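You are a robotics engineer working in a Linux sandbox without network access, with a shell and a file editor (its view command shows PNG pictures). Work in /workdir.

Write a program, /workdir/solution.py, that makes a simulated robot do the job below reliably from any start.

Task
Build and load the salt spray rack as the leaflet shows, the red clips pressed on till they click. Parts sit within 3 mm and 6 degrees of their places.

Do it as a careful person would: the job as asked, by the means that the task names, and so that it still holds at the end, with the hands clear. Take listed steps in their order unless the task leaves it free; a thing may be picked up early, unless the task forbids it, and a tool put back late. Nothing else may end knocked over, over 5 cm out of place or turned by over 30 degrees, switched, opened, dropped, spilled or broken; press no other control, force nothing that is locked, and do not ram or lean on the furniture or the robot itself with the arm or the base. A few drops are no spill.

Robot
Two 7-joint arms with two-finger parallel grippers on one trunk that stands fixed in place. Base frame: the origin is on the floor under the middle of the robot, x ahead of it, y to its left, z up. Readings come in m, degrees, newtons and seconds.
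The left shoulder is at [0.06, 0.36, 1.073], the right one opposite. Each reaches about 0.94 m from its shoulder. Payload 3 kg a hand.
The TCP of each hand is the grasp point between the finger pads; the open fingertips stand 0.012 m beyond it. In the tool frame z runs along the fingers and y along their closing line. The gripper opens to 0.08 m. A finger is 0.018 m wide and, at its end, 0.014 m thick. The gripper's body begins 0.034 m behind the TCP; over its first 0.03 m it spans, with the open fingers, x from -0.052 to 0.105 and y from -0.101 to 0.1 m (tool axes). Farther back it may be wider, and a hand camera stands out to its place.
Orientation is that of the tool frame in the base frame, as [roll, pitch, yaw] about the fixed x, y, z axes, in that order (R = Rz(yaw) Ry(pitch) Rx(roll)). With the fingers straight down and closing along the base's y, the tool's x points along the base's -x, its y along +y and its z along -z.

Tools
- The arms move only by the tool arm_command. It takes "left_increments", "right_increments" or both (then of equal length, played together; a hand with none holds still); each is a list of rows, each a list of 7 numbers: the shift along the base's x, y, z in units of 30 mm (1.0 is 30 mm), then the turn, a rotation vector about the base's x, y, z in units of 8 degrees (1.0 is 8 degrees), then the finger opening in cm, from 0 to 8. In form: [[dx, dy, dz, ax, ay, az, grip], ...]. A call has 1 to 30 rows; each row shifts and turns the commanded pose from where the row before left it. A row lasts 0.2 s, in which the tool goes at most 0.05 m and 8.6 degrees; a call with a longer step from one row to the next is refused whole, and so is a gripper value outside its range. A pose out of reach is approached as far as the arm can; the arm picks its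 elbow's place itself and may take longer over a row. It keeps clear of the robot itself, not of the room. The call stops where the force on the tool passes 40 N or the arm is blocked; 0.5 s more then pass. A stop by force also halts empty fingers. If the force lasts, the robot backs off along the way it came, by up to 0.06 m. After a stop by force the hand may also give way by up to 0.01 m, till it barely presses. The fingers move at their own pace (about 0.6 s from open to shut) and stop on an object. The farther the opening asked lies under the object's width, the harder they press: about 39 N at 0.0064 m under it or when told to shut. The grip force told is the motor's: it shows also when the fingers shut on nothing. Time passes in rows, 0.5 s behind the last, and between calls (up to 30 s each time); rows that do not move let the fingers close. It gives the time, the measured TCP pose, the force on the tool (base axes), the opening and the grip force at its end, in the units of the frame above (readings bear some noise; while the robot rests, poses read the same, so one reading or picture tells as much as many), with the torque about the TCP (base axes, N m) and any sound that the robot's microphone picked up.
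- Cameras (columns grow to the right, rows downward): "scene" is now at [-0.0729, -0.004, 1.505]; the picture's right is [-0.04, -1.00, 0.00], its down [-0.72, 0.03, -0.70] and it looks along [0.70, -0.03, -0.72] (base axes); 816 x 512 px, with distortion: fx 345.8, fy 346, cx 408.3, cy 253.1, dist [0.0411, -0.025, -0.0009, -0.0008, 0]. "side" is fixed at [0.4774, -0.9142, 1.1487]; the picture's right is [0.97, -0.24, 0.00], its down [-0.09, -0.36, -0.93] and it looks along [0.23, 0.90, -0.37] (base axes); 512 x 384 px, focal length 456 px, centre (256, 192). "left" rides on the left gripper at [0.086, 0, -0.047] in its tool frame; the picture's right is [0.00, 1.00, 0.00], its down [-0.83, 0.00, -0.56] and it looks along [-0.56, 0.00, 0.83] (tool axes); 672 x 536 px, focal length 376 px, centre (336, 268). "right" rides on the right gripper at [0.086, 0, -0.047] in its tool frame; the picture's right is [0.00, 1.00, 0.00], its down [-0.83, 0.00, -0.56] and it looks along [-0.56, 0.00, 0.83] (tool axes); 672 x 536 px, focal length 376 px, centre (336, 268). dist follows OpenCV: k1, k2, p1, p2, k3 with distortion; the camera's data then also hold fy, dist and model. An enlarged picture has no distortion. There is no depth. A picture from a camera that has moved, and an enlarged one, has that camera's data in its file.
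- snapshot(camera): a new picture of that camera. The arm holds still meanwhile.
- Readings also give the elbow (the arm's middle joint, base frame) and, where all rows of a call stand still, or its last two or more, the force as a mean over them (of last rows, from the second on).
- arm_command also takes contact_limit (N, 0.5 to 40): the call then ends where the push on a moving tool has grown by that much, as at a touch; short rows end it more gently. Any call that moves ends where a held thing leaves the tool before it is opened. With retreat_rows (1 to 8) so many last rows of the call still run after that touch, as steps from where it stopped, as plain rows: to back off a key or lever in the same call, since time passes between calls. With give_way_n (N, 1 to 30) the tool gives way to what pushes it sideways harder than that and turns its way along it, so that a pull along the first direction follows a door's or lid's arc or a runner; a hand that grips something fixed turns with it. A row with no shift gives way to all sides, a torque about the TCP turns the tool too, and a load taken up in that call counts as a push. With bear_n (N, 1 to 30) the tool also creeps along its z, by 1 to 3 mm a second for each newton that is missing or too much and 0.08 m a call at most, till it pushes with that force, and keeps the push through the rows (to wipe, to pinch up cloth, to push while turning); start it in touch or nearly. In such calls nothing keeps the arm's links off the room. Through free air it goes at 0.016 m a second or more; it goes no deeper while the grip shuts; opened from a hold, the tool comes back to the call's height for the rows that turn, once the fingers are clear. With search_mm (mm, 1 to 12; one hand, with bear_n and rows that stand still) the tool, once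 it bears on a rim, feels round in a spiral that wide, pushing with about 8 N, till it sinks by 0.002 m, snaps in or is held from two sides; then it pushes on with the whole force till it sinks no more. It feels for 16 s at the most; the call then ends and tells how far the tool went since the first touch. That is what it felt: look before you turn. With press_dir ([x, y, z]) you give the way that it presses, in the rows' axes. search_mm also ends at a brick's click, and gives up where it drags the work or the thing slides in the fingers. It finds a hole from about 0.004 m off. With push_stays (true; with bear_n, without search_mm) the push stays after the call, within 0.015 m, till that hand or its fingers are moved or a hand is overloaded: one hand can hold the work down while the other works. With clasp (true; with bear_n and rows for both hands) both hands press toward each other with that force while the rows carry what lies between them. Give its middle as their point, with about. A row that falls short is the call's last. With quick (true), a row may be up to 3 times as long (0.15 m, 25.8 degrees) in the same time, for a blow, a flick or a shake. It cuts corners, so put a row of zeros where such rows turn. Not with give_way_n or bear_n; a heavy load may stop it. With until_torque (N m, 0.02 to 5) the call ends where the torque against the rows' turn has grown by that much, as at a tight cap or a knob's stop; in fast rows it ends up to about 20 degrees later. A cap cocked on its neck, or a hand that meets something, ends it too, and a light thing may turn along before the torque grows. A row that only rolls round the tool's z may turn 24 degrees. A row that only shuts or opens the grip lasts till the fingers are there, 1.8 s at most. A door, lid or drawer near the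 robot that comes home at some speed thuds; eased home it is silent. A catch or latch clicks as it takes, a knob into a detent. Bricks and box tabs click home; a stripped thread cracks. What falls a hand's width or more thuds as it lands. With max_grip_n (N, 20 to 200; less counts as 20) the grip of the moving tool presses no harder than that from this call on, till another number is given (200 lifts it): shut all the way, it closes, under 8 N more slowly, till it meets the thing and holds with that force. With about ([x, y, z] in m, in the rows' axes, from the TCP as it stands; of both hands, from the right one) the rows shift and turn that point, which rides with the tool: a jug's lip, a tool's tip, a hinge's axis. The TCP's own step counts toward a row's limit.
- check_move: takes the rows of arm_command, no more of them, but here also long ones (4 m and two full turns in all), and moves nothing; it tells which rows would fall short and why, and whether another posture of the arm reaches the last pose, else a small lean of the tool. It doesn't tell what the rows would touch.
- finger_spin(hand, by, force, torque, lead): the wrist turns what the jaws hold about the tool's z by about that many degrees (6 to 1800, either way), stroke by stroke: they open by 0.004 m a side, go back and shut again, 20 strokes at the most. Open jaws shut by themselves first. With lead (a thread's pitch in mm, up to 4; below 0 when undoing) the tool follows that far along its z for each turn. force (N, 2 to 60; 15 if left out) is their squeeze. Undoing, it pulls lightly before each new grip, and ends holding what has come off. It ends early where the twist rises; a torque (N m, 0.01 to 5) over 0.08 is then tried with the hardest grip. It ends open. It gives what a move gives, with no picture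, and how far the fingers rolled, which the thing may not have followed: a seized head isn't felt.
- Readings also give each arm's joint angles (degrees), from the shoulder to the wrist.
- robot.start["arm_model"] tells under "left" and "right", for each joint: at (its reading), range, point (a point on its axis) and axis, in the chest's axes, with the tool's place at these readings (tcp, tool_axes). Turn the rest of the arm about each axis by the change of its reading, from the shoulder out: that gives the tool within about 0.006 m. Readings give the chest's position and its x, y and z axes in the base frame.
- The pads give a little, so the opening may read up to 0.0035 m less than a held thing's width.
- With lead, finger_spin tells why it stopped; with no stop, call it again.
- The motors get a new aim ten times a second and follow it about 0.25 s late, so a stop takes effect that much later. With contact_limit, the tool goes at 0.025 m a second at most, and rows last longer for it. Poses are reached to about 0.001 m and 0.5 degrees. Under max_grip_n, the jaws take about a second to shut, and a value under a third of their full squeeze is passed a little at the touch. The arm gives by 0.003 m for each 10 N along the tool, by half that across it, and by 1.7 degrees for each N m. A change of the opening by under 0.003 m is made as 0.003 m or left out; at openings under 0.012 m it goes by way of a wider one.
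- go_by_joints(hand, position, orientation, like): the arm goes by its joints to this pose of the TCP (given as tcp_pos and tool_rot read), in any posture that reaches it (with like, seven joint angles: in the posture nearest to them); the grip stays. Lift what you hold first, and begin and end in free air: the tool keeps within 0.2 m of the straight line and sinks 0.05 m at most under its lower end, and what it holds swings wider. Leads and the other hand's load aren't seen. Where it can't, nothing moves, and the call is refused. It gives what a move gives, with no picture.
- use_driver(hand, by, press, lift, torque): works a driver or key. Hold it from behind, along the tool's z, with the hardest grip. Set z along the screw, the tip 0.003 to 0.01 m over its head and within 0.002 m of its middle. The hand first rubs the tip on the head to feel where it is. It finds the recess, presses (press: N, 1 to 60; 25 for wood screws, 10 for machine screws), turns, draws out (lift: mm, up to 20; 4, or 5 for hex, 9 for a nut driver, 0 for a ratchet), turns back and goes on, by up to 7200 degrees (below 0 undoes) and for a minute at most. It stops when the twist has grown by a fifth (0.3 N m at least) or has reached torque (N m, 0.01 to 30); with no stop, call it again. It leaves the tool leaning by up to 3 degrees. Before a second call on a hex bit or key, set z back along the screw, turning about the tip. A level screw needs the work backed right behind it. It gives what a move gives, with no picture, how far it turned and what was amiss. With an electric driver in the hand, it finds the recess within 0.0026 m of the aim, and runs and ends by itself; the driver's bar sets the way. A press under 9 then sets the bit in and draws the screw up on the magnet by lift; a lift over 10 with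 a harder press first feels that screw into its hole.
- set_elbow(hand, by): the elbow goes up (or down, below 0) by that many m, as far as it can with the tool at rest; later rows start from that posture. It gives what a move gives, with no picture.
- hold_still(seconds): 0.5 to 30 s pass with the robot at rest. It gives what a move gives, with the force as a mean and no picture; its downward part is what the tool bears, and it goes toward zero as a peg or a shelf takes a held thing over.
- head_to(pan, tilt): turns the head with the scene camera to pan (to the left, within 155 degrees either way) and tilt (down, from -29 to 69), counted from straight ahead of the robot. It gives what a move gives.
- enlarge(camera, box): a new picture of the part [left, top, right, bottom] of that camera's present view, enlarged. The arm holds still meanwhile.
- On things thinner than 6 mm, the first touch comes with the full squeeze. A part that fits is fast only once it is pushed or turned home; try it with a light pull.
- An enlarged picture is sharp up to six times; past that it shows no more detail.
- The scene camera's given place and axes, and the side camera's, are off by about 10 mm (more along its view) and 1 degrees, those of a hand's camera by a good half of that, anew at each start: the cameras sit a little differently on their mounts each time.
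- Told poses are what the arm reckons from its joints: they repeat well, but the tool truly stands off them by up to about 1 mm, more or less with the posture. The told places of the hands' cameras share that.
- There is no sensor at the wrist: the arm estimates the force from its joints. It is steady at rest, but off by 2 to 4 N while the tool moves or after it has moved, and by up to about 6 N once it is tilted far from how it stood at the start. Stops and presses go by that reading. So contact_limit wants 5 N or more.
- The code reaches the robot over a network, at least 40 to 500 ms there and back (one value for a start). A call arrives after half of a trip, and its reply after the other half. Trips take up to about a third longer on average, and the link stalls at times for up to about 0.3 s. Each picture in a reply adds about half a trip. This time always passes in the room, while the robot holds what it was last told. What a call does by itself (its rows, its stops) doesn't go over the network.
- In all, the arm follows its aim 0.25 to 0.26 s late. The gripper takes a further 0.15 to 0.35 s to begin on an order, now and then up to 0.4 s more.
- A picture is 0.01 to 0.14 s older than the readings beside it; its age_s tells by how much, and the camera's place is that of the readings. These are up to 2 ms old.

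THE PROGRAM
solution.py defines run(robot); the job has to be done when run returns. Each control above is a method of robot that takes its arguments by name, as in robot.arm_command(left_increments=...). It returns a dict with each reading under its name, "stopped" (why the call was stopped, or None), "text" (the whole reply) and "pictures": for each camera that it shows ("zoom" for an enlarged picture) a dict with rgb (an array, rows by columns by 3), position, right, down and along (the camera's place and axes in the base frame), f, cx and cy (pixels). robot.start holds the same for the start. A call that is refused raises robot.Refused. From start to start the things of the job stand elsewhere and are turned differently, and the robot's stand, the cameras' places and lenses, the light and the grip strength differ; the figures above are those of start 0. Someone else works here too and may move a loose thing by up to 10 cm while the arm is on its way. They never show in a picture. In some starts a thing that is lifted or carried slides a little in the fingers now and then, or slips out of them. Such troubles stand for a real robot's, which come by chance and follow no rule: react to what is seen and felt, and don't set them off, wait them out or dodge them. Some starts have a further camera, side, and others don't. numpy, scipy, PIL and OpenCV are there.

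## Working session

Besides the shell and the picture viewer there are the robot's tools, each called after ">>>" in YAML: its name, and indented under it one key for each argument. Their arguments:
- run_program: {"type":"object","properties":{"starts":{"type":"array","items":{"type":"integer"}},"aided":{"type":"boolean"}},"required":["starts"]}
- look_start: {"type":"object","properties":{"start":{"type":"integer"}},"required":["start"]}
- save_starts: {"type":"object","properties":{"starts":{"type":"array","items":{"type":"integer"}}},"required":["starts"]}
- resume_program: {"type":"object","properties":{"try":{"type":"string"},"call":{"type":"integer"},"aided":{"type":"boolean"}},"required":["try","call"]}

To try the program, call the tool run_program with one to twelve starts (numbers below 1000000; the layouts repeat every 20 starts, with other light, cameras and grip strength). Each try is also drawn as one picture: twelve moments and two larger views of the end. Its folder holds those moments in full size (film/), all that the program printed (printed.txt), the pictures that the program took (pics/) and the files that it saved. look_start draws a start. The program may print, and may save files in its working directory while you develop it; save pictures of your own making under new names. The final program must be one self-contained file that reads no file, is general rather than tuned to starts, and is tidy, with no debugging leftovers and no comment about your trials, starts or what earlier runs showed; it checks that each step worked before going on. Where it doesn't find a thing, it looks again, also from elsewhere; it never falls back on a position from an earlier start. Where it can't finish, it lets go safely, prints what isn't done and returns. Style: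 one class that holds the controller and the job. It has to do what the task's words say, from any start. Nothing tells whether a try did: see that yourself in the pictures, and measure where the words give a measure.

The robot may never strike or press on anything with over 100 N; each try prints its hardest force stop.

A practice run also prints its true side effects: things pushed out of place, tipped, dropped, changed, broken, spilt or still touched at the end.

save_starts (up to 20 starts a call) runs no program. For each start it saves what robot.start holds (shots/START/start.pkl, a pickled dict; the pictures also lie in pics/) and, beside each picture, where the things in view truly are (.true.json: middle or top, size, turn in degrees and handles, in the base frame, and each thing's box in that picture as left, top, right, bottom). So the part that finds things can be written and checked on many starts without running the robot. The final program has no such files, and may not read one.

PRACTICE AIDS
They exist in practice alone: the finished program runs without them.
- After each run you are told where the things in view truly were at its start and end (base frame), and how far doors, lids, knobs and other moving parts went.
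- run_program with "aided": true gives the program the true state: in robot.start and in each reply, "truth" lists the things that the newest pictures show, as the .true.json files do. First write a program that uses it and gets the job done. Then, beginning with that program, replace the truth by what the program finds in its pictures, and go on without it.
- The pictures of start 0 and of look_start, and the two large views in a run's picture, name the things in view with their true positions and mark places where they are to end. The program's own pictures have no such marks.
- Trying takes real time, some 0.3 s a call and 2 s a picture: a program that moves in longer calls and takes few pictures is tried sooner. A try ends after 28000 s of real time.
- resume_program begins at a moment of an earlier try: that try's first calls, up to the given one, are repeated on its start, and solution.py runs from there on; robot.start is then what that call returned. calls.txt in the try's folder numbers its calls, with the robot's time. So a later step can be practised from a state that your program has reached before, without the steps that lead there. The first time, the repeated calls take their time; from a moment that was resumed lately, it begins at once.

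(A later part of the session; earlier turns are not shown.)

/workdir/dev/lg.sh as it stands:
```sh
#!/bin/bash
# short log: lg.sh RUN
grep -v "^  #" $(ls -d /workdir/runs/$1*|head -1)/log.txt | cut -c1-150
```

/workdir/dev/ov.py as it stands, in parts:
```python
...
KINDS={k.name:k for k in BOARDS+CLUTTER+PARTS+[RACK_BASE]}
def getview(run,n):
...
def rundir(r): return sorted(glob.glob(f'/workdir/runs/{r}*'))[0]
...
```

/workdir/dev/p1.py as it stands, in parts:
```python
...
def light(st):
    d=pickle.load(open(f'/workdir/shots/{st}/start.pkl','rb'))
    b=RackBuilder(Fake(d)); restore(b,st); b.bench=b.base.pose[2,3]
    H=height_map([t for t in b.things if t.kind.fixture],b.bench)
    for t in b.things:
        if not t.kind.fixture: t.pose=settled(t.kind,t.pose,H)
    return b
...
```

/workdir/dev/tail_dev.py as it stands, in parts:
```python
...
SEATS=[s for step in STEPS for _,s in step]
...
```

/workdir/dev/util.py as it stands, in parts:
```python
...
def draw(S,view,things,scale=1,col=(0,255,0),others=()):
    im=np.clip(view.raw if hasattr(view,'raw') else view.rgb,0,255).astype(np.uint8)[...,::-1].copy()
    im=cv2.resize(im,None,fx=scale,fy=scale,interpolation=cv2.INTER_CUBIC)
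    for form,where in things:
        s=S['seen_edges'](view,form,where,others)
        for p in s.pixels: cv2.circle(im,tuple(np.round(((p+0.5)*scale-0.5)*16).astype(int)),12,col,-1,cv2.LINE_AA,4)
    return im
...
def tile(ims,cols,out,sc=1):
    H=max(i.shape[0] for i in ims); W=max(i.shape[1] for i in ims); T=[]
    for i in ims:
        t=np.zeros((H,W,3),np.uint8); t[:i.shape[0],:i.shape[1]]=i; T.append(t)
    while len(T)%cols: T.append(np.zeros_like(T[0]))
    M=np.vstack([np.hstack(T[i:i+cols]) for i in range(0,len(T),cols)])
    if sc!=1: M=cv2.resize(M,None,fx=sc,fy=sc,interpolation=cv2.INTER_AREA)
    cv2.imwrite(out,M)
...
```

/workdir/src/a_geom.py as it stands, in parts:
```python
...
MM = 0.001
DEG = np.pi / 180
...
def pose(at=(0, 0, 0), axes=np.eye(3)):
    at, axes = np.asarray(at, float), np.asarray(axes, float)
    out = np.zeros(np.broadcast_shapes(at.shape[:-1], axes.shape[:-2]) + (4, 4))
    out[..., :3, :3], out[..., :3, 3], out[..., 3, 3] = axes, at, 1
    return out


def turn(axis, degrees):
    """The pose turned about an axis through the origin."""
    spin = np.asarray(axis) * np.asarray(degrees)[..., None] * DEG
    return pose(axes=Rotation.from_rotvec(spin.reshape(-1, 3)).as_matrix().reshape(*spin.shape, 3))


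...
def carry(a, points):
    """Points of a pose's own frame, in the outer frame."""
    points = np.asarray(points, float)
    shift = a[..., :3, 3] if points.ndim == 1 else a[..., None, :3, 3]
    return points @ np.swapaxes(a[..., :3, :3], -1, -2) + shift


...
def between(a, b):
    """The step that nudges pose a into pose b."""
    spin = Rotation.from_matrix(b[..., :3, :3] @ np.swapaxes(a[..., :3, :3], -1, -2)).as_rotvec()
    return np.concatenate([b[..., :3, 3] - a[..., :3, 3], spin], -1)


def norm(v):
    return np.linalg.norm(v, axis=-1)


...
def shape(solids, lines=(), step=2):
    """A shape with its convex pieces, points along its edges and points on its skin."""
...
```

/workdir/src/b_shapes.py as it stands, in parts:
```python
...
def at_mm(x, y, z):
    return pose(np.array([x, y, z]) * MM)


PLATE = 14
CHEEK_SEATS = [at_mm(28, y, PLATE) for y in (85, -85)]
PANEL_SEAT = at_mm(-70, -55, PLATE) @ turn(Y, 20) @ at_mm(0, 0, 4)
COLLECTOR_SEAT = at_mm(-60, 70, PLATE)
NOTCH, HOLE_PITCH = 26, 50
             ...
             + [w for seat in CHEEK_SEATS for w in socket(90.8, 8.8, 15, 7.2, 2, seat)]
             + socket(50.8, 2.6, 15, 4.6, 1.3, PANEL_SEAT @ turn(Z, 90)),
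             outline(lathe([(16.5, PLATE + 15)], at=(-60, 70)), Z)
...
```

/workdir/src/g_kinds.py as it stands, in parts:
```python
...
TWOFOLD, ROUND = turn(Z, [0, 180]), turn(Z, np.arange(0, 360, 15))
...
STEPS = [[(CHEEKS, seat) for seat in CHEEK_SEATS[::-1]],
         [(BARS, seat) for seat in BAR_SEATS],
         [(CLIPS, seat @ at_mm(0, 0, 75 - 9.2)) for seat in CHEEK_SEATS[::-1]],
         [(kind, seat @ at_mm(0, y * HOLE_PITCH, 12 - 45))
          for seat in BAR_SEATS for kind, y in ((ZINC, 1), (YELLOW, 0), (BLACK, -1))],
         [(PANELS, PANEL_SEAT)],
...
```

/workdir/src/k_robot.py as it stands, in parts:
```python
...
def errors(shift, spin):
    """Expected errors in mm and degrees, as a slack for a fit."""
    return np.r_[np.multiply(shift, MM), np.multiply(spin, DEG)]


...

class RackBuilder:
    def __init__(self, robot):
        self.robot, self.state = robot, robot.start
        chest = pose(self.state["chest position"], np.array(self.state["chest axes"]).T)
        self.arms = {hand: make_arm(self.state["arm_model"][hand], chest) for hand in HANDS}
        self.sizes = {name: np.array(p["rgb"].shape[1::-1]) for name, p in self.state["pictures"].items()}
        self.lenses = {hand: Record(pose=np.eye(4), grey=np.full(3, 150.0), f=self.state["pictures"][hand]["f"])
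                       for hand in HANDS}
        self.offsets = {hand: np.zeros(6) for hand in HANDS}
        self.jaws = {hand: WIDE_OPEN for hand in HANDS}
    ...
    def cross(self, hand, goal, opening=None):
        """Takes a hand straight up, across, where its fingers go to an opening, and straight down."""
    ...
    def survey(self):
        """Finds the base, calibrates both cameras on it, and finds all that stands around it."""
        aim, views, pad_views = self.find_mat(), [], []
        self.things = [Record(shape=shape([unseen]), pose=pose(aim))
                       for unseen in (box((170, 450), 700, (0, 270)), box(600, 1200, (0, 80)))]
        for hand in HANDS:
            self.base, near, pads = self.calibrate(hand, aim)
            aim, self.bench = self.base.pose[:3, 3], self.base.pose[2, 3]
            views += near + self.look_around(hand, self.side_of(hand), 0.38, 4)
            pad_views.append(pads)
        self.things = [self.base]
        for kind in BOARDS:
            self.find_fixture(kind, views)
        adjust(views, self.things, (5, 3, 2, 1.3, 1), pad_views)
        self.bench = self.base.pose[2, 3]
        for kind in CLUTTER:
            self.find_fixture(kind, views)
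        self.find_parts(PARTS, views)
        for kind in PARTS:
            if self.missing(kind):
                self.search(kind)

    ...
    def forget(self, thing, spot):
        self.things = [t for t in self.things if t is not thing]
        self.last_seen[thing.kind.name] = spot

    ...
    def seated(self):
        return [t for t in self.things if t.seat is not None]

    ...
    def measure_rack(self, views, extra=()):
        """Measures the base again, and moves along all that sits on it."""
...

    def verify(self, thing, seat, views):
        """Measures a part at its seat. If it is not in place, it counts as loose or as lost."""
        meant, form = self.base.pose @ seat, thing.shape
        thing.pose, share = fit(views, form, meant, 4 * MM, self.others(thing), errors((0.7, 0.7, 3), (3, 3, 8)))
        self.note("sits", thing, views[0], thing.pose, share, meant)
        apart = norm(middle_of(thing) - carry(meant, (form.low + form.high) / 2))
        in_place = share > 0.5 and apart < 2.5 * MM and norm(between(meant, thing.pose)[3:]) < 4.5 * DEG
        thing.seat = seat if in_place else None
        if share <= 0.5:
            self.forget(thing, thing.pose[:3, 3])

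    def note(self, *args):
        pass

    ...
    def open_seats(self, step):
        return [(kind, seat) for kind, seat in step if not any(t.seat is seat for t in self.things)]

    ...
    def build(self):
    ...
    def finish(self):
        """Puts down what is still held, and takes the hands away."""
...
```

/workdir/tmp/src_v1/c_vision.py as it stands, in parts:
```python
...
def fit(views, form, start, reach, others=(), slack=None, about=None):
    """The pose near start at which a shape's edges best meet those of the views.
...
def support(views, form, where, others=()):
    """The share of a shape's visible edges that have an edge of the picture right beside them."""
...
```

>>> resume_program:
  try: "014_start0"
  call: 257

```text
start 0: the program ran to its end; ended at 900 s after 82 calls; force stops 0; side effects: none; picture: runs/015_start0/film.png
truly, at the start (base frame, m): rack cheek middle [0.638, 0.307, 0.785], turned -96.0 degrees; hanger bar middle [0.738, 0.211, 0.764], turned -96.0 degrees; rack cheek middle [0.631, 0.243, 0.785], turned -96.0 degrees; hanger bar middle [0.796, 0.204, 0.764], turned -96.0 degrees; zinc sample bolt middle [0.768, -0.295, 0.774], turned -30.0 degrees; zinc sample bolt middle [0.614, -0.454, 0.748], turned -28.0 degrees; passivated sample bolt middle [0.622, -0.22, 0.774], turned -70.0 degrees; passivated sample bolt middle [0.712, -0.19, 0.766], turned -168.0 degrees; oxide sample bolt middle [0.666, -0.277, 0.774], turned -150.0 degrees; oxide sample bolt middle [0.863, -0.39, 0.766], turned 131.0 degrees; fog collector middle [0.735, -0.24, 0.778], turned -90.0 degrees; fog funnel middle [0.579, -0.4, 0.779], turned 87.0 degrees; reference panel middle [0.735, -0.378, 0.783], turned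 -90.0 degrees; locking clip middle [0.888, 0.232, 0.748], turned 79.0 degrees; locking clip middle [0.663, 0.131, 0.756], turned -5.0 degrees; frame board middle [0.694, 0.216, 0.751], turned -96.0 degrees
truly, at the end (base frame, m): rack cheek middle [0.768, 0.035, 0.791], turned -90.0 degrees; hanger bar middle [0.743, -0.049, 0.822], turned -90.0 degrees; rack cheek middle [0.768, -0.135, 0.791], turned -90.0 degrees; hanger bar middle [0.794, -0.051, 0.822], turned -90.0 degrees; zinc sample bolt middle [0.794, -0.001, 0.81], turned 150.0 degrees; zinc sample bolt middle [0.743, 0.0, 0.81], turned 147.0 degrees; passivated sample bolt middle [0.795, -0.051, 0.81], turned -30.0 degrees; passivated sample bolt middle [0.743, -0.049, 0.81], turned -150.0 degrees; oxide sample bolt middle [0.794, -0.101, 0.81], turned -31.0 degrees; oxide sample bolt middle [0.743, -0.1, 0.81], turned -90.0 degrees; fog collector middle [0.68, 0.02, 0.784], turned 47.0 degrees; fog funnel middle [0.68, 0.02, 0.811], turned 60.0 degrees; reference panel middle [0.685, -0.105, 0.79], turned -90.0 degrees; locking clip middle [0.768, 0.035, 0.83], turned -90.0 degrees; locking clip middle [0.768, -0.135, 0.831], turned -90.0 degrees; specimen board middle [0.7, -0.31, 0.756], turned -90.0 degrees
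STUCK the parts do not stay in their places
seated 13 of 15, calls 339, sim 900 s, real 384 s
```

```bash
cd /workdir && dev/lg.sh 015 | head -130; ls runs/015_start0/*.fits
```

```text
CHECKPOINT 257
TAKE right collector cost 0.2 lean 10 give [0 0] lift 0.0 open 40 at [ 0.736 -0.239  0.8  ]
   confirm collector share 0.92 moved [-0.   0.7  0. ] [ 0.3  0.  -0.2]
   held collector share 0.88 moved [-0.   0.1 -0.1] [ 0.5 -0.3  0.1]
PUT  seat cost 0.1 lean 11 give [0 0] lift 0.0 open 40 at [0.68  0.021 0.804]
   held collector share 0.90 moved [ 0.1  0.  -0. ] [ 0.1 -0.   0.1]
   base base share 0.73 moved [0.3 0.2 0.1] [-0.   0.   0.1]
   inserted short 10.3 miss [ -0.2  -0.1 -10.3] [-0.1  0.   0.1]
   inserted short 0.2 miss [ 2.   0.1 -0.2] [-1.2  0.5 -1.2]
   base base share 0.73 moved [-0.4 -0.1 -0.2] [-0.   0.  -0.1]
   sits collector share 0.91 moved [0.3 0.5 1.8] [-0.   0.4 -1.2]
CHECKPOINT 272
TAKE right funnel cost 0.0 lean 1 give [0 0] lift 0.0 open 64 at [ 0.579 -0.4    0.808]
   confirm funnel share 0.92 moved [ 0.3  0.4 -0.4] [-0.6  1.1 -2.6]
   held funnel share 0.92 moved [ 0.3 -0.2  0.1] [-0.1 -0.1  0. ]
PUT  seat cost 0.0 lean 0 give [0 0] lift 0.0 open 64 at [0.681 0.021 0.838]
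   held funnel share 0.89 moved [-0.   0.1 -0. ] [ 0.2 -0.   0. ]
   base base share 0.78 moved [ 0.3 -0.  -0.2] [-0.  -0.  -0.1]
   host collector share 0.91 moved [-1.1  0.3 -0. ] [-0.  -0.5 -0. ]
   inserted short 0.7 miss [-0.2  0.1 -0.7] [ 0.3  0.1 -0.2]
   base base share 0.77 moved [ 0.  -0.2 -0.1] [-0. -0.  0.]
   sits funnel share 0.93 moved [-0.3  0.4  1.1] [-0.3 -0.1  0.7]
CHECKPOINT 286
   base base share 0.71 moved [-0.5  0.3 -0.1] [ 0. -0.  0.]
   sits funnel share 0.83 moved [ 0.2 -0.   1.2] [-0.6  0.1 -0.8]
   sits panel share 0.66 moved [3.2 0.3 3.7] [-1.4  0.6  0.6]
   sits collector share 0.84 moved [0.1 0.6 1.6] [-0.3 -0.1 -3.5]
   sits yellow bolt share 0.75 moved [0.  0.2 0.3] [-0.3 -0.3  0.8]
   sits yellow bolt share 0.75 moved [-0.  -0.9  0.3] [ 0.4 -0.8  1. ]
   sits black bolt share 0.71 moved [-0.1 -0.3 -0. ] [-0.6 -0.6 -0.7]
   sits black bolt share 0.73 moved [-0.  -0.6 -0.1] [-0.1 -0.5 -0.3]
   sits zinc bolt share 0.74 moved [-0.8 -0.9  0.9] [-0.7 -1.9 -3.3]
   sits zinc bolt share 0.75 moved [-0.3 -0.5  0.7] [-0.1 -0.5 -2.3]
CHECKPOINT 292
TAKE right panel cost 3.0 lean 2 give [0 0] lift 0.0 open 58 at [ 0.695 -0.103  0.819]
   confirm panel share 0.77 moved [-1.9 -0.4 -0.8] [ 0.  -2.3 -2.2]
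   held panel share 0.88 moved [ 2.2  0.  -3. ] [ 0.6 -0.6  1.2]
PUT  seat cost 1.5 lean 1 give [0 0] lift 0.0 open 58 at [ 0.69  -0.104  0.818]
   held panel share 0.88 moved [ 0.  -0.1 -0. ] [ 0.3 -0.1  0.4]
   base base share 0.83 moved [ 0.6  0.2 -0. ] [ 0.  -0.   0.1]
   inserted short 1.3 miss [-0.3  0.3 -1.2] [ 0.2 -0.2 -0. ]
   base base share 0.82 moved [-0.2 -0.2  0.2] [ 0.1 -0.1 -0. ]
   sits panel share 0.84 moved [ 1.9 -0.5  0.9] [0.6 1.9 0.8]
CHECKPOINT 306
   base base share 0.72 moved [-0.1 -0.   0. ] [ 0.   0.1 -0.1]
   sits funnel share 0.83 moved [-0.2  0.1  0.8] [-1.   0.1  2.8]
   sits panel share 0.69 moved [0.  0.8 1.5] [-0.8  2.7 -0.5]
   sits collector share 0.85 moved [-0.3  0.8  1.4] [-1.   0.   2.6]
   sits yellow bolt share 0.76 moved [0.1 0.5 0.1] [-0.1 -1.  -1.7]
   sits yellow bolt share 0.80 moved [-0.2 -0.8 -0.3] [-0.2 -0.3  1.2]
   sits black bolt share 0.72 moved [-0.2 -0.2 -0.1] [-0.7 -0.9 -1. ]
   sits black bolt share 0.73 moved [-0.3 -0.1 -0.4] [-0.4  0.1  0.4]
   sits zinc bolt share 0.76 moved [-0.8 -0.5  0.5] [ 0.3 -2.4 -4.4]
   sits zinc bolt share 0.64 moved [-0.6 -0.   0.3] [ 0.7 -0.5 -4.1]
CHECKPOINT 312
TAKE left zinc bolt cost 4.3 lean 16 give [0 0] lift 3.5 open 26 at [0.792 0.001 0.844]
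   confirm zinc bolt share 0.84 moved [-0.1 -1.2  0.2] [-0.4  0.9  0.5]
   held zinc bolt share 0.87 moved [0.2 0.3 0.6] [ 0.7 -0.1  0.3]
PUT  seat cost 2.7 lean 16 give [0 0] lift 1.0 open 26 at [0.794 0.002 0.844]
   held zinc bolt share 0.85 moved [ 0.1 -0.1  0.1] [-0.2 -0.1  0.1]
   base base share 0.70 moved [-0.2 -1.5  0.7] [-0.1  0.1  0.2]
   host bar share 0.88 moved [ 0.1 -0.2  0.1] [ 0.  -0.1 -0.1]
   inserted short -0.2 miss [-0.4  0.4  0.2] [-0.  -0.   0.1]
   base base share 0.73 moved [0.  0.6 0. ] [-0.1  0.  -0.1]
   sits zinc bolt share 0.79 moved [-0.2 -0.5  0.9] [ 0.  -0.6 -0.2]
CHECKPOINT 328
   base base share 0.72 moved [-0.1  1.  -0.5] [ 0.1 -0.  -0. ]
   sits funnel share 0.84 moved [0.2 0.1 1. ] [-0.6 -0.   1.4]
   sits panel share 0.66 moved [3.  0.1 2.7] [-0.9  0.6 -0. ]
   sits collector share 0.89 moved [0.2 0.5 2.7] [-0.1  0.2 -2.5]
   sits yellow bolt share 0.80 moved [ 0.8  0.5 -0.1] [-0.4 -0.1  0.9]
   sits yellow bolt share 0.77 moved [ 1.  -0.8  0.2] [ 0.4 -0.6  0.4]
   sits black bolt share 0.70 moved [ 0.5  0.1 -0.4] [-0.6  0.5 -0.1]
   sits black bolt share 0.75 moved [ 0.1 -1.3 -0.5] [-0.1 -0.8 -1.4]
   sits zinc bolt share 0.64 moved [ 0.7 -1.   0.6] [ 0.1 -1.4 -0.4]
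   sits zinc bolt share 0.72 moved [ 0.6 -0.   0.5] [-0.  -0.  -2.4]
STUCK the parts do not stay in their places
seated 13 of 15, calls 339, sim 900 s, real 384 s
runs/015_start0/v259.fits
runs/015_start0/v263.fits
runs/015_start0/v265.fits
runs/015_start0/v272.fits
runs/015_start0/v275.fits
runs/015_start0/v279.fits
runs/015_start0/v281.fits
runs/015_start0/v286.fits
runs/015_start0/v288.fits
runs/015_start0/v295.fits
runs/015_start0/v299.fits
runs/015_start0/v301.fits
runs/015_start0/v306.fits
runs/015_start0/v308.fits
runs/015_start0/v317.fits
runs/015_start0/v321.fits
runs/015_start0/v323.fits
runs/015_start0/v328.fits
runs/015_start0/v332.fits
```

```bash
cd /workdir && grep -n "#26[4-9]\|#27[0-2]" runs/015_start0/log.txt | cut -c1-420; cat > dev/ov2.py <<'E'
"""ov2.py RUN fitsN n1 n2 ...: draw the fits logged at fitsN in several views"""
from ov import *
run=rundir(sys.argv[1]); fits=getview(run,int(sys.argv[2]))[3]; ims=[]
for n in sys.argv[2:]:
    v,d,things,_=getview(run,int(n)); im=draw(S,v,[(KINDS[k].shape,p) for w,k,p in fits if w!='base']); ims.append(im)
tile(ims,2,'/workdir/tmp/a.png',1)
E
OMP_NUM_THREADS=1 python dev/ov2.py 015 288 290 292
```

```text
12:  #264 705s arm_c r n=26  pos [0.6787, 0.0184, 0.8309] F [-0.1, -0.6, 1.4] op 0.0314 gf 19.7 j [0, 54, 40, 88, -52, 47, -119] |   
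13:  #265 look r off [ 0.7  0.9 -0.1] [-0.   0.   0.1]
16:  #266 707s arm_c r n=5  pos [0.6797, 0.0199, 0.8233] F [0.7, 1.1, 1.0] op 0.0314 gf 19.4 j [1, 55, 39, 87, -52, 48, -119] |   
17:  #267 709s arm_c r n=9 {'contact_limit': 10} pos [0.6797, 0.02, 0.8145] F [-0.2, 2.9, -0.9] op 0.0314 gf 19.8 j [1, 56, 39, 87, -53, 46, -118] | stopped in row 7 (right hand): the force on the tool changed by as much as was asked; the commanded pose now l  
19:  #268 727s arm_c r n=2 {'bear_n': 9, 'search_mm': 4, 'press_dir': [0.0015993309896082755, -0.0003665451787523652, -0.9997262187198644]} pos [0.6775, 0.0198, 0.8044] F [-0.4, 0.5, 6.9] op 0.031 gf 18.0 j [2, 56, 38, 88, -53, 43, -119] |   the right tool went since the first touch: [-0.0025, -0.0004, -0.001]
21:  #269 728s arm_c r n=2  pos [0.6774, 0.0199, 0.8043] F [-0.8, 1.8, 2.7] op 0.031 gf 18.1 j [1, 56, 38, 88, -53, 43, -119] |   
22:  #270 730s arm_c r n=1  pos [0.6774, 0.0199, 0.8032] F [-1.1, 2.2, -0.3] op 0.04 gf 0.1 j [2, 56, 38, 88, -53, 43, -119] |   
23:  #271 732s arm_c r n=5  pos [0.6771, 0.0201, 0.8432] F [-0.2, 0.0, 1.3] op 0.04 gf 0.1 j [0, 52, 40, 90, -50, 46, -120] |   
24:  #272 look r off [0.6 1.  0.2] [ 0.  -0.   0.1]
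```

View /workdir/tmp/a.png

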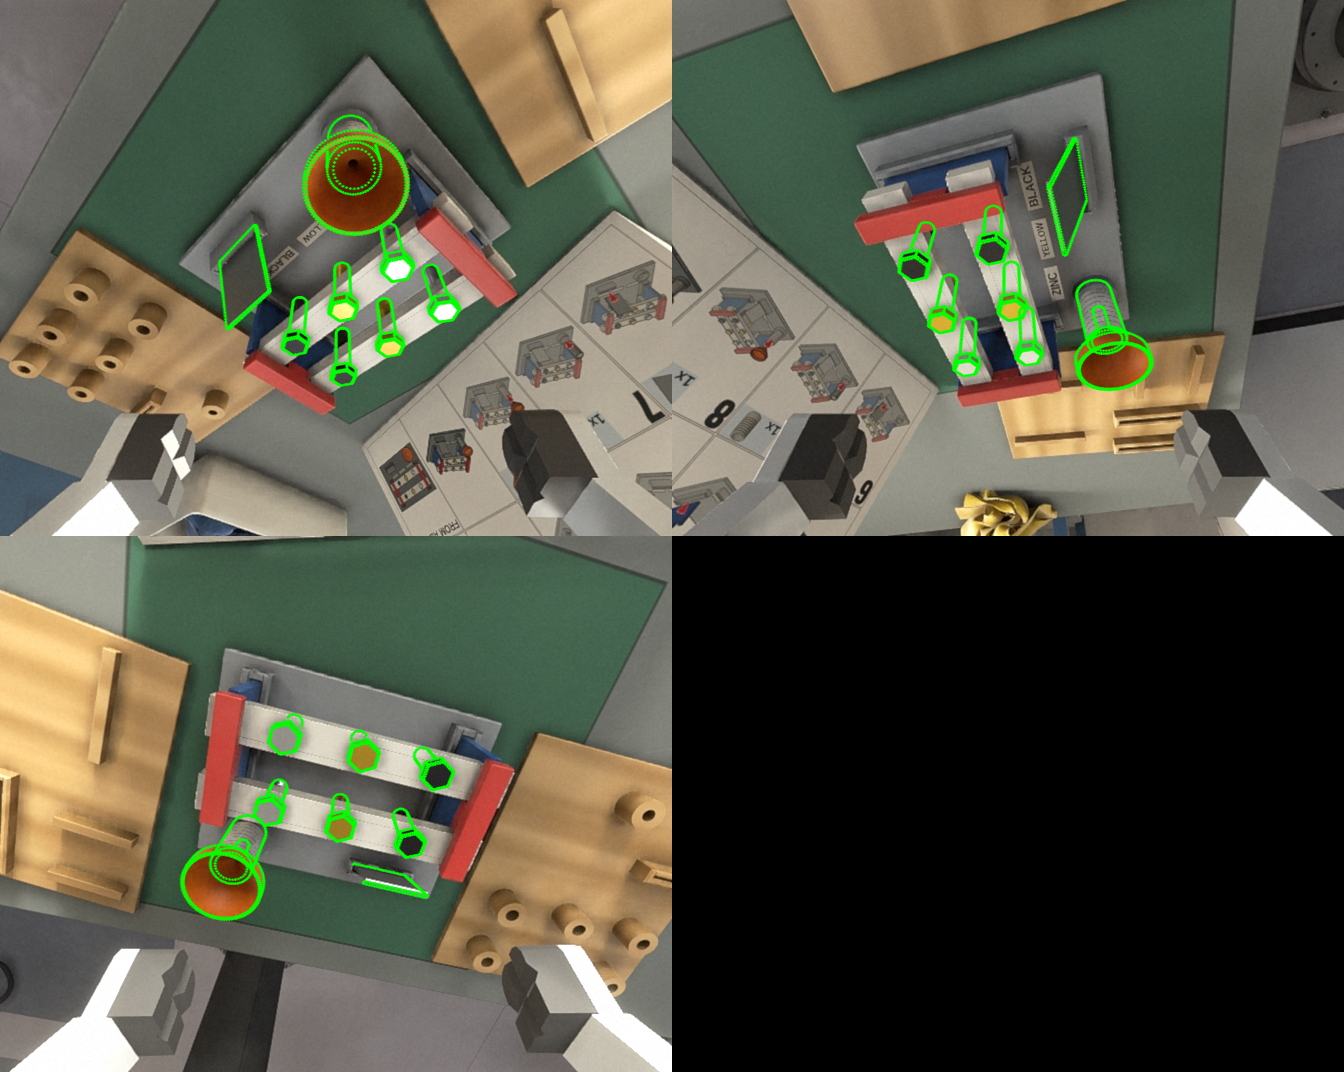

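```bash
cd /workdir && python - <<'E'
p='src/k_robot.py'; s=open(p).read()
a=s.index("    def verify(self, thing, seat, views):"); b=s.index("    def note(self, *args):")
s=s[:a]+'''    def verify(self, thing, seat, views):
        """Measures a part at its seat. If it is not in place, it counts as loose or as lost."""
        meant, form, others = self.base.pose @ seat, thing.shape, self.others(thing)
        fits = [fit(views, form, meant, reach * MM, others, errors(shift, spin)) for reach, shift, spin in
                ((1.4, (0.2, 0.2, 0.1), (1, 1, 1)), (3, (0.4, 0.4, 0.2), (2, 2, 3)), (5, (0.7, 0.7, 3), (3, 3, 8)))]
        thing.pose, share = max(fits, key=lambda f: f[1] + 0.06 * is_in_place(thing.kind, f[0], meant))
        self.note("sits", thing, views[0], thing.pose, share, meant)
        thing.seat = seat if share > 0.5 and is_in_place(thing.kind, thing.pose, meant) else None
        if share <= 0.5:
            self.forget(thing, thing.pose[:3, 3])

'''+s[b:]
s=s.replace('''class RackBuilder:
''','''def is_in_place(kind, where, meant):
    middle, spin = (kind.shape.low + kind.shape.high) / 2, between(meant, where)[3:]
    spin = np.cross(spin, meant[:3, 2]) if kind.twins is ROUND else spin
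    return norm(carry(where, middle) - carry(meant, middle)) < 2.6 * MM and norm(spin) < 4.5 * DEG


class RackBuilder:
''')
open(p,'w').write(s)
E
cat > dev/t23.py <<'E'
from ov import *
from p1 import light
run=rundir('015'); SEATS=[s for step in STEPS for _,s in step]
for ns in ([288,290,292],[308,310,312],[332,334,336]):
    try: vs=[getview(run,n) for n in ns]
    except Exception as e: print(e); continue
    b=light(0); things=vs[-1][2]
    for t in things: t.seat=None if t.seat is None else SEATS[t.seat]
    b.things=things; b.base=things[0]
    b.note=lambda what,t,v,where,share,ref=None: print(what,t.kind.name,'%.2f'%share,np.round(between((t.pose if ref is None else ref)@pose((t.shape.low+t.shape.high)/2),where@pose((t.shape.low+t.shape.high)/2))*np.repeat([1000,1/DEG],3),1))
    b.measure_rack([v[0] for v in vs])
    for t in b.seated(): b.verify(t,t.seat,[v[0] for v in vs])
    print(len(b.seated()))
E
ls runs/015_start0/v33*.png; OMP_NUM_THREADS=1 python dev/t23.py
```

```text
runs/015_start0/v332.png
runs/015_start0/v334.png
runs/015_start0/v336.png
base base 0.71 [-0.5  0.3 -0.1  0.  -0.   0. ]
sits cheek 0.73 [-0.   0.5  0.2 -0.9  0.3 -0.1]
sits cheek 0.83 [ 0.1 -0.3 -0.  -0.  -0.2 -0.2]
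sits bar 0.90 [-0.6 -0.8  0.7  0.1 -1.   0.1]
sits bar 0.89 [-0.5 -0.1  0.5  0.2  0.4  0.1]
sits clip 0.86 [ 0.6  0.2  2.3  0.3 -0.  -0.6]
sits clip 0.77 [ 0.  -0.1  0.9  0.7  0.4  0.6]
sits funnel 0.82 [ 0.2 -0.   1.2 -0.6  0.1 -2.8]
sits panel 0.66 [ 3.3 -0.8  4.1  1.6  0.8 -0.7]
sits collector 0.84 [ 0.1  0.6  1.6 -0.3 -0.  -3.5]
sits yellow bolt 0.75 [ 0.   0.2  0.1 -0.3 -0.3  0.5]
sits yellow bolt 0.74 [ 0.  -0.8  0.2  0.5 -0.7  1.4]
sits black bolt 0.72 [-0.1 -0.3 -0.  -0.7 -0.6 -0.8]
sits black bolt 0.74 [-0.1 -0.5 -0.1  0.3 -0.4  0.2]
sits zinc bolt 0.72 [-0.9 -0.9  1.  -0.8 -2.  -2.8]
sits zinc bolt 0.70 [-0.3 -0.4  0.7 -0.  -0.4 -2.4]
14
base base 0.72 [-0.1 -0.   0.   0.   0.1 -0.1]
sits cheek 0.71 [-0.9  0.3  0.  -0.3 -0.5 -1.4]
sits cheek 0.62 [-0.8  1.5  3.3 -1.2  0.4  3.1]
sits bar 0.93 [-0.7 -0.4  0.   0.2 -0.6  0.1]
sits bar 0.89 [-0.6  0.2  0.   0.  -0.6  0.1]
sits clip 0.91 [ 0.1  0.4  2.1  0.2  0.1 -0.8]
sits clip 0.90 [-0.3  0.3  0.4  0.4  0.7  0.2]
sits funnel 0.84 [-0.1  0.3  0.5 -0.8  0.   1.2]
sits panel 0.65 [-0.3  0.8  0.4 -1.2  2.6 -0.4]
sits collector 0.86 [-0.3  0.7  1.6 -0.9  0.1  5.1]
sits yellow bolt 0.78 [-0.1  0.4  0.  -0.4 -0.4 -0.4]
sits yellow bolt 0.79 [-0.2 -0.8 -0.3 -0.2 -0.3  1.2]
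sits black bolt 0.72 [-0.2 -0.2 -0.1 -0.8 -0.9 -0.7]
sits black bolt 0.77 [-0.2 -0.1 -0.1 -0.1 -0.2  0.5]
sits zinc bolt 0.77 [-0.8 -0.5  0.5  0.4 -2.4 -4.4]
sits zinc bolt 0.64 [-0.6 -0.   0.3  0.6 -0.4 -4. ]
13
base base 0.72 [-0.1  1.  -0.5  0.1 -0.  -0. ]
sits cheek 0.75 [ 0.6  1.1 -1.7 -0.9  0.3  1.1]
sits cheek 0.70 [ 0.4  0.1 -0.  -0.2  0.4  0.1]
sits bar 0.91 [-0.  -0.9  0.4  0.2 -0.8  0.1]
sits bar 0.93 [0.5 0.1 0.4 0.1 0.2 0.2]
sits clip 0.87 [0.7 0.2 1.9 0.4 0.1 0.3]
sits clip 0.84 [ 0.3 -0.1  0.9  1.2  0.3  0.3]
sits funnel 0.84 [ 0.1  0.1  1.  -0.5  0.   1.4]
sits panel 0.80 [ 2.2 -0.2  0.   0.   3.  -0.3]
sits collector 0.89 [ 0.3  0.4  2.5 -0.2  0.1 -5. ]
sits yellow bolt 0.79 [ 0.8  0.5 -0.1 -0.4 -0.1  0.9]
sits yellow bolt 0.78 [ 1.  -0.8  0.2  0.5 -0.6  0.5]
sits black bolt 0.70 [ 0.4  0.1 -0.1 -0.3  0.7 -0.1]
sits black bolt 0.76 [ 0.1 -1.3 -0.5 -0.1 -0.9 -1.2]
sits zinc bolt 0.64 [ 0.7 -1.   0.6  0.  -1.4  0.1]
sits zinc bolt 0.68 [ 0.7 -0.   0.6  0.  -0.1 -2.5]
15
```

```bash
cd /workdir && python - <<'E'
p='src/k_robot.py'; s=open(p).read()
a=s.index("        fits = [fit(views, form, meant, reach * MM"); b=s.index('        self.note("sits"')
s=s[:a]+'''        fits = [(thing.pose, support(views, form, thing.pose, others)),
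                fit(views, form, meant, 2.5 * MM, others, errors((0.3, 0.3, 0.1), (2, 2, 2))),
                fit(views, form, meant, 5 * MM, others, errors((0.7, 0.7, 3), (3, 3, 8)))]
        thing.pose, share = max(fits, key=lambda f: f[1] + 0.08 * is_in_place(thing.kind, f[0], meant))
'''+s[b:]
s=s.replace("fits = [(thing.pose, support(views, form, thing.pose, others)),","fits = [fit(views, form, thing.pose, 1.4 * MM, others, errors((0.2, 0.2, 0.1), (0.5, 0.5, 0.5))),")
open(p,'w').write(s)
p='src/b_shapes.py'; s=open(p).read()
s=s.replace("PANEL_SEAT = at_mm(-70, -55, PLATE) @ turn(Y, 20) @ at_mm(0, 0, 4)\n","PANEL_SLOT = at_mm(-70, -55, PLATE) @ turn(Y, 20) @ at_mm(0, 0, 4)\nPANEL_SEAT = PANEL_SLOT @ at_mm(-0.15, 0, 0) @ turn(Y, 1.5)\n")
s=s.replace("1.3, PANEL_SEAT @ turn(Z, 90))","1.3, PANEL_SLOT @ turn(Z, 90))")
open(p,'w').write(s)
E
OMP_NUM_THREADS=1 python dev/t23.py | grep -v bolt
cat > src/z_run.py <<'E'


def run(robot):
    builder = RackBuilder(robot)
    try:
        builder.build()
    except (Stuck, Setback, robot.Refused) as trouble:
        builder.doubts.append(str(trouble))
    builder.finish()
    builder.report()
E
cat dev/build.py; grep -n "def build" -A8 dev/util.py
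```

```text
base base 0.71 [-0.5  0.3 -0.1  0.  -0.   0. ]
sits cheek 0.73 [-0.   0.5  0.2 -0.9  0.3 -0.1]
sits cheek 0.84 [ 0.1 -0.3  0.6 -0.1 -0.2 -0.2]
sits bar 0.90 [-0.6 -0.8  0.7  0.1 -1.   0.1]
sits bar 0.89 [-0.5 -0.1  0.5  0.2  0.4  0.1]
sits clip 0.86 [ 0.6  0.2  2.3  0.3 -0.  -0.6]
sits clip 0.75 [ 0.1 -0.1  0.9  0.6  0.4  0.6]
sits funnel 0.82 [ 0.2 -0.   1.2 -0.6  0.1 -2.8]
sits panel 0.73 [ 1.2 -0.1 -0.1 -0.1  1.6 -0.2]
sits collector 0.84 [-0.1  0.7  1.8  0.   0.7 -1.3]
15
base base 0.72 [-0.1 -0.   0.   0.   0.1 -0.1]
sits cheek 0.71 [-0.8  0.3 -0.  -0.4 -0.8 -1.3]
sits cheek 0.60 [-0.7  1.3 -0.  -1.9 -0.2  3.6]
sits bar 0.93 [-0.7 -0.4  0.   0.2 -0.6  0.1]
sits bar 0.89 [-0.7  0.3  0.   0.  -0.3  0.1]
sits clip 0.91 [ 0.1  0.4  2.1  0.2  0.1 -0.8]
sits clip 0.90 [-0.3  0.3  0.4  0.4  0.7  0.2]
sits funnel 0.82 [-0.2 -0.   0.9 -1.3  0.   3. ]
sits panel 0.64 [ 0.3  0.8  0.6 -3.   0.6 -2.8]
sits collector 0.86 [-0.3  0.8  1.6 -1.   0.1  5.6]
15
base base 0.72 [-0.1  1.  -0.5  0.1 -0.  -0. ]
sits cheek 0.75 [ 0.6  1.1 -1.7 -0.9  0.3  1.1]
sits cheek 0.74 [ 0.3 -0.2 -0.   0.1  0.2 -0.5]
sits bar 0.92 [ 0.  -0.9  0.2  0.3 -0.6  0.1]
sits bar 0.93 [0.5 0.1 0.4 0.1 0.2 0.2]
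sits clip 0.87 [0.7 0.2 1.9 0.4 0.1 0.3]
sits clip 0.84 [ 0.3 -0.1  1.1  0.6  0.4  0.2]
sits funnel 0.85 [-0.  -0.   0.9 -0.8  0.3  2.8]
sits panel 0.79 [ 1.4 -0.2  0.3  0.   1.6 -0.3]
sits collector 0.86 [ 0.2  0.6  1.4 -0.9  0.5  2.6]
15
import sys,glob
src=''.join(open(f).read() for f in sorted(glob.glob('/workdir/src/*.py')))
for t in sys.argv[1:]: src+='\n\n'+open(f'/workdir/dev/{t}.py').read()
open('/workdir/solution.py','w').write(src)
2:def build(names=None):
3-    src=''.join(open(f).read() for f in sorted(glob.glob('/workdir/src/*.py')) if names is None or os.path.basename(f)[0] in names)
4-    return src
5-def loadpic(f):
6-    j=json.load(open(f[:-4]+'.json')); j['rgb']=cv2.imread(f)[...,::-1].copy(); return j
7-def draw(S,view,things,scale=1,col=(0,255,0),others=()):
8-    im=np.clip(view.raw if hasattr(view,'raw') else view.rgb,0,255).astype(np.uint8)[...,::-1].copy()
9-    im=cv2.resize(im,None,fx=scale,fy=scale,interpolation=cv2.INTER_CUBIC)
10-    for form,where in things:
```

```bash
cd /workdir && python - <<'E'
p='src/k_robot.py'; s=open(p).read()
s=s.replace("self.things = [Record(shape=shape([unseen]), pose=pose(aim))","self.things = [Record(shape=shape([unseen]), pose=pose(aim), seat=None)")
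s+='''
    def report(self):
        undone = [kind.name for step in STEPS for kind, _ in self.open_seats(step)]
        print("Not in place: " + ", ".join(undone) if undone else "All parts are in place.")
        for doubt in self.doubts:
            print("Trouble:", doubt)
'''
open(p,'w').write(s)
E
python dev/build.py tail_dev; echo '{}' > tmp/cfg.json
```

```text
(no output)
```

>>> run_program:
  starts: [24,27,30,35]

```text
start 24: the program ran to its end; ended at 681 s after 280 calls; force stops 0; side effects: none; picture: runs/016_start24/film.png
truly, at the start (base frame, m): rack cheek middle [0.631, 0.29, 0.785], turned -98.0 degrees; hanger bar middle [0.728, 0.19, 0.764], turned -98.0 degrees; rack cheek middle [0.622, 0.226, 0.785], turned -98.0 degrees; hanger bar middle [0.785, 0.182, 0.764], turned -98.0 degrees; zinc sample bolt middle [0.89, -0.312, 0.766], turned 45.0 degrees; zinc sample bolt middle [0.659, -0.496, 0.766], turned 158.0 degrees; passivated sample bolt middle [0.603, -0.27, 0.774], turned 52.0 degrees; passivated sample bolt middle [0.665, -0.29, 0.774], turned -90.0 degrees; oxide sample bolt middle [0.721, -0.324, 0.774], turned -53.0 degrees; oxide sample bolt middle [0.579, -0.508, 0.766], turned 15.0 degrees; fog collector middle [0.729, -0.256, 0.778], turned 80.0 degrees; fog funnel middle [0.735, -0.558, 0.771], turned -131.0 degrees; reference panel middle [0.735, -0.428, 0.783], turned -90.0 degrees; locking clip middle [0.878, 0.159, 0.748], turned 165.0 degrees; locking clip middle [0.592, 0.01, 0.748], turned 99.0 degrees; frame board middle [0.684, 0.196, 0.751], turned -98.0 degrees
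truly, at the end (base frame, m): rack cheek middle [0.769, -0.015, 0.791], turned -90.0 degrees; hanger bar middle [0.795, -0.099, 0.822], turned -90.0 degrees; rack cheek middle [0.769, -0.185, 0.791], turned -90.0 degrees; hanger bar middle [0.743, -0.1, 0.822], turned -90.0 degrees; zinc sample bolt middle [0.743, -0.051, 0.81], turned 31.0 degrees; zinc sample bolt middle [0.795, -0.049, 0.81], turned -150.0 degrees; passivated sample bolt middle [0.743, -0.1, 0.81], turned 30.0 degrees; passivated sample bolt middle [0.795, -0.099, 0.81], turned 30.0 degrees; oxide sample bolt middle [0.743, -0.151, 0.81], turned -89.0 degrees; oxide sample bolt middle [0.795, -0.149, 0.81], turned -30.0 degrees; fog collector middle [0.68, -0.03, 0.784], turned 34.0 degrees; fog funnel middle [0.68, -0.03, 0.811], turned 166.0 degrees; reference panel middle [0.686, -0.156, 0.79], turned -90.0 degrees; locking clip middle [0.769, -0.015, 0.83], turned 90.0 degrees; locking clip middle [0.769, -0.185, 0.83], turned -90.0 degrees; specimen board middle [0.7, -0.36, 0.756], turned -90.0 degrees
survey done, missing []
seated 15 of 15, calls 280, sim 681 s, real 1121 s

start 27: the program ran to its end; ended at 499 s after 188 calls; force stops 0; side effects: sr clip1 on the floor; picture: runs/016_start27/film.png
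truly, at the start (base frame, m): rack cheek middle [0.645, 0.35, 0.785], turned -90.0 degrees; hanger bar middle [0.755, 0.265, 0.764], turned -90.0 degrees; rack cheek middle [0.645, 0.285, 0.785], turned -90.0 degrees; hanger bar middle [0.864, 0.327, 0.746], turned -89.0 degrees; zinc sample bolt middle [0.777, -0.315, 0.774], turned 167.0 degrees; zinc sample bolt middle [0.681, -0.351, 0.774], turned -161.0 degrees; passivated sample bolt middle [0.562, -0.122, 0.766], turned 140.0 degrees; passivated sample bolt middle [0.665, -0.19, 0.774], turned -90.0 degrees; oxide sample bolt middle [0.729, -0.251, 0.774], turned 160.0 degrees; oxide sample bolt middle [0.698, -0.458, 0.766], turned 111.0 degrees; fog collector middle [0.735, -0.19, 0.778], turned -90.0 degrees; fog funnel middle [0.879, -0.327, 0.771], turned 148.0 degrees; reference panel middle [0.735, -0.328, 0.783], turned -90.0 degrees; locking clip middle [0.656, 0.399, 0.75], turned 90.0 degrees; locking clip middle [0.562, 0.108, 0.748], turned -165.0 degrees; frame board middle [0.71, 0.265, 0.751], turned -90.0 degrees
truly, at the end (base frame, m): rack cheek middle [0.768, -0.085, 0.791], turned 90.0 degrees; hanger bar middle [0.795, 0.0, 0.822], turned -90.0 degrees; rack cheek middle [0.768, 0.085, 0.791], turned -90.0 degrees; hanger bar middle [0.743, 0.0, 0.822], turned -90.0 degrees; zinc sample bolt middle [0.777, -0.315, 0.774], turned 167.0 degrees; zinc sample bolt middle [0.681, -0.351, 0.774], turned -161.0 degrees; passivated sample bolt middle [0.562, -0.122, 0.766], turned 140.0 degrees; passivated sample bolt middle [0.665, -0.19, 0.774], turned -90.0 degrees; oxide sample bolt middle [0.729, -0.251, 0.774], turned 160.0 degrees; oxide sample bolt middle [0.698, -0.458, 0.766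], turned 111.0 degrees; fog collector middle [0.735, -0.19, 0.778], turned -90.0 degrees; fog funnel middle [0.879, -0.327, 0.771], turned 148.0 degrees; reference panel middle [0.735, -0.328, 0.783], turned -90.0 degrees; locking clip middle [0.768, -0.085, 0.83], turned 90.0 degrees; locking clip middle [0.456, -0.421, 0.01], turned -124.0 degrees
survey done, missing []
SETBACK #102 the hand was stopped on its way
STUCK no clip can be found and taken
seated 5 of 15, calls 188, sim 499 s, real 747 s

start 30: the program ran to its end; ended at 716 s after 276 calls; force stops 0; side effects: none; picture: runs/016_start30/film.png
truly, at the start (base frame, m): rack cheek middle [0.643, 0.443, 0.785], turned -95.0 degrees; hanger bar middle [0.745, 0.347, 0.764], turned -95.0 degrees; rack cheek middle [0.637, 0.378, 0.785], turned -95.0 degrees; hanger bar middle [0.893, 0.356, 0.751], turned -10.0 degrees; zinc sample bolt middle [0.553, -0.061, 0.766], turned -136.0 degrees; zinc sample bolt middle [0.653, -0.339, 0.766], turned -35.0 degrees; passivated sample bolt middle [0.602, -0.168, 0.774], turned 159.0 degrees; passivated sample bolt middle [0.667, -0.107, 0.774], turned 55.0 degrees; oxide sample bolt middle [0.661, -0.173, 0.774], turned -179.0 degrees; oxide sample bolt middle [0.601, -0.242, 0.774], turned -44.0 degrees; fog collector middle [0.735, -0.14, 0.778], turned -90.0 degrees; fog funnel middle [0.87, -0.16, 0.771], turned -52.0 degrees; reference panel middle [0.735, -0.278, 0.783], turned -90.0 degrees; locking clip middle [0.627, 0.319, 0.763], turned -95.0 degrees; locking clip middle [0.568, -0.004, 0.748], turned 84.0 degrees; frame board middle [0.7, 0.352, 0.751], turned -95.0 degrees
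truly, at the end (base frame, m): rack cheek middle [0.767, 0.134, 0.791], turned 90.0 degrees; hanger bar middle [0.794, 0.05, 0.822], turned -90.0 degrees; rack cheek middle [0.769, -0.036, 0.791], turned 91.0 degrees; hanger bar middle [0.742, 0.049, 0.822], turned -90.0 degrees; zinc sample bolt middle [0.793, 0.101, 0.81], turned -149.0 degrees; zinc sample bolt middle [0.742, 0.099, 0.81], turned -150.0 degrees; passivated sample bolt middle [0.795, 0.05, 0.81], turned 31.0 degrees; passivated sample bolt middle [0.742, 0.049, 0.81], turned 91.0 degrees; oxide sample bolt middle [0.794, 0.0, 0.81], turned -150.0 degrees; oxide sample bolt middle [0.742, -0.001, 0.81], turned -30.0 degrees; fog collector middle [0.679, 0.118, 0.784], turned 49.0 degrees; fog funnel middle [0.679, 0.119, 0.81], turned -41.0 degrees; reference panel middle [0.686, -0.007, 0.79], turned 91.0 degrees; locking clip middle [0.769, -0.036, 0.83], turned 90.0 degrees; locking clip middle [0.767, 0.134, 0.83], turned -90.0 degrees; frame board middle [0.7, 0.352, 0.751], turned -95.0 degrees
survey done, missing []
seated 15 of 15, calls 276, sim 716 s, real 1235 s

start 35: the program ran to its end; ended at 641 s after 268 calls; force stops 0; side effects: none; picture: runs/016_start35/film.png
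truly, at the start (base frame, m): rack cheek middle [0.641, 0.344, 0.785], turned -88.0 degrees; hanger bar middle [0.723, 0.31, 0.761], turned -84.0 degrees; rack cheek middle [0.643, 0.279, 0.785], turned -88.0 degrees; hanger bar middle [0.812, 0.264, 0.764], turned -88.0 degrees; zinc sample bolt middle [0.538, 0.003, 0.766], turned 85.0 degrees; zinc sample bolt middle [0.664, -0.403, 0.766], turned 37.0 degrees; passivated sample bolt middle [0.546, -0.144, 0.766], turned 119.0 degrees; passivated sample bolt middle [0.694, -0.142, 0.766], turned -15.0 degrees; oxide sample bolt middle [0.689, -0.249, 0.774], turned -105.0 degrees; oxide sample bolt middle [0.768, -0.411, 0.766], turned -106.0 degrees; fog collector middle [0.735, -0.19, 0.778], turned -90.0 degrees; fog funnel middle [0.56, -0.258, 0.771], turned 63.0 degrees; reference panel middle [0.735, -0.328, 0.783], turned -90.0 degrees; locking clip middle [0.64, 0.218, 0.763], turned -88.0 degrees; locking clip middle [0.565, 0.195, 0.748], turned -163.0 degrees; frame board middle [0.709, 0.261, 0.751], turned -88.0 degrees
truly, at the end (base frame, m): rack cheek middle [0.768, -0.085, 0.791], turned 90.0 degrees; hanger bar middle [0.743, -0.001, 0.822], turned -90.0 degrees; rack cheek middle [0.769, 0.085, 0.791], turned 90.0 degrees; hanger bar middle [0.795, 0.001, 0.822], turned -90.0 degrees; zinc sample bolt middle [0.795, 0.051, 0.81], turned -151.0 degrees; zinc sample bolt middle [0.744, 0.049, 0.81], turned 91.0 degrees; passivated sample bolt middle [0.795, 0.001, 0.81], turned 90.0 degrees; passivated sample bolt middle [0.743, -0.001, 0.81], turned -90.0 degrees; oxide sample bolt middle [0.795, -0.05, 0.81], turned 150.0 degrees; oxide sample bolt middle [0.743, -0.051, 0.81], turned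 90.0 degrees; fog collector middle [0.681, 0.07, 0.784], turned -54.0 degrees; fog funnel middle [0.681, 0.07, 0.81], turned 153.0 degrees; reference panel middle [0.686, -0.055, 0.79], turned -90.0 degrees; locking clip middle [0.768, -0.085, 0.83], turned 90.0 degrees; locking clip middle [0.769, 0.085, 0.83], turned 90.0 degrees
survey done, missing []
seated 15 of 15, calls 268, sim 641 s, real 1076 s
```

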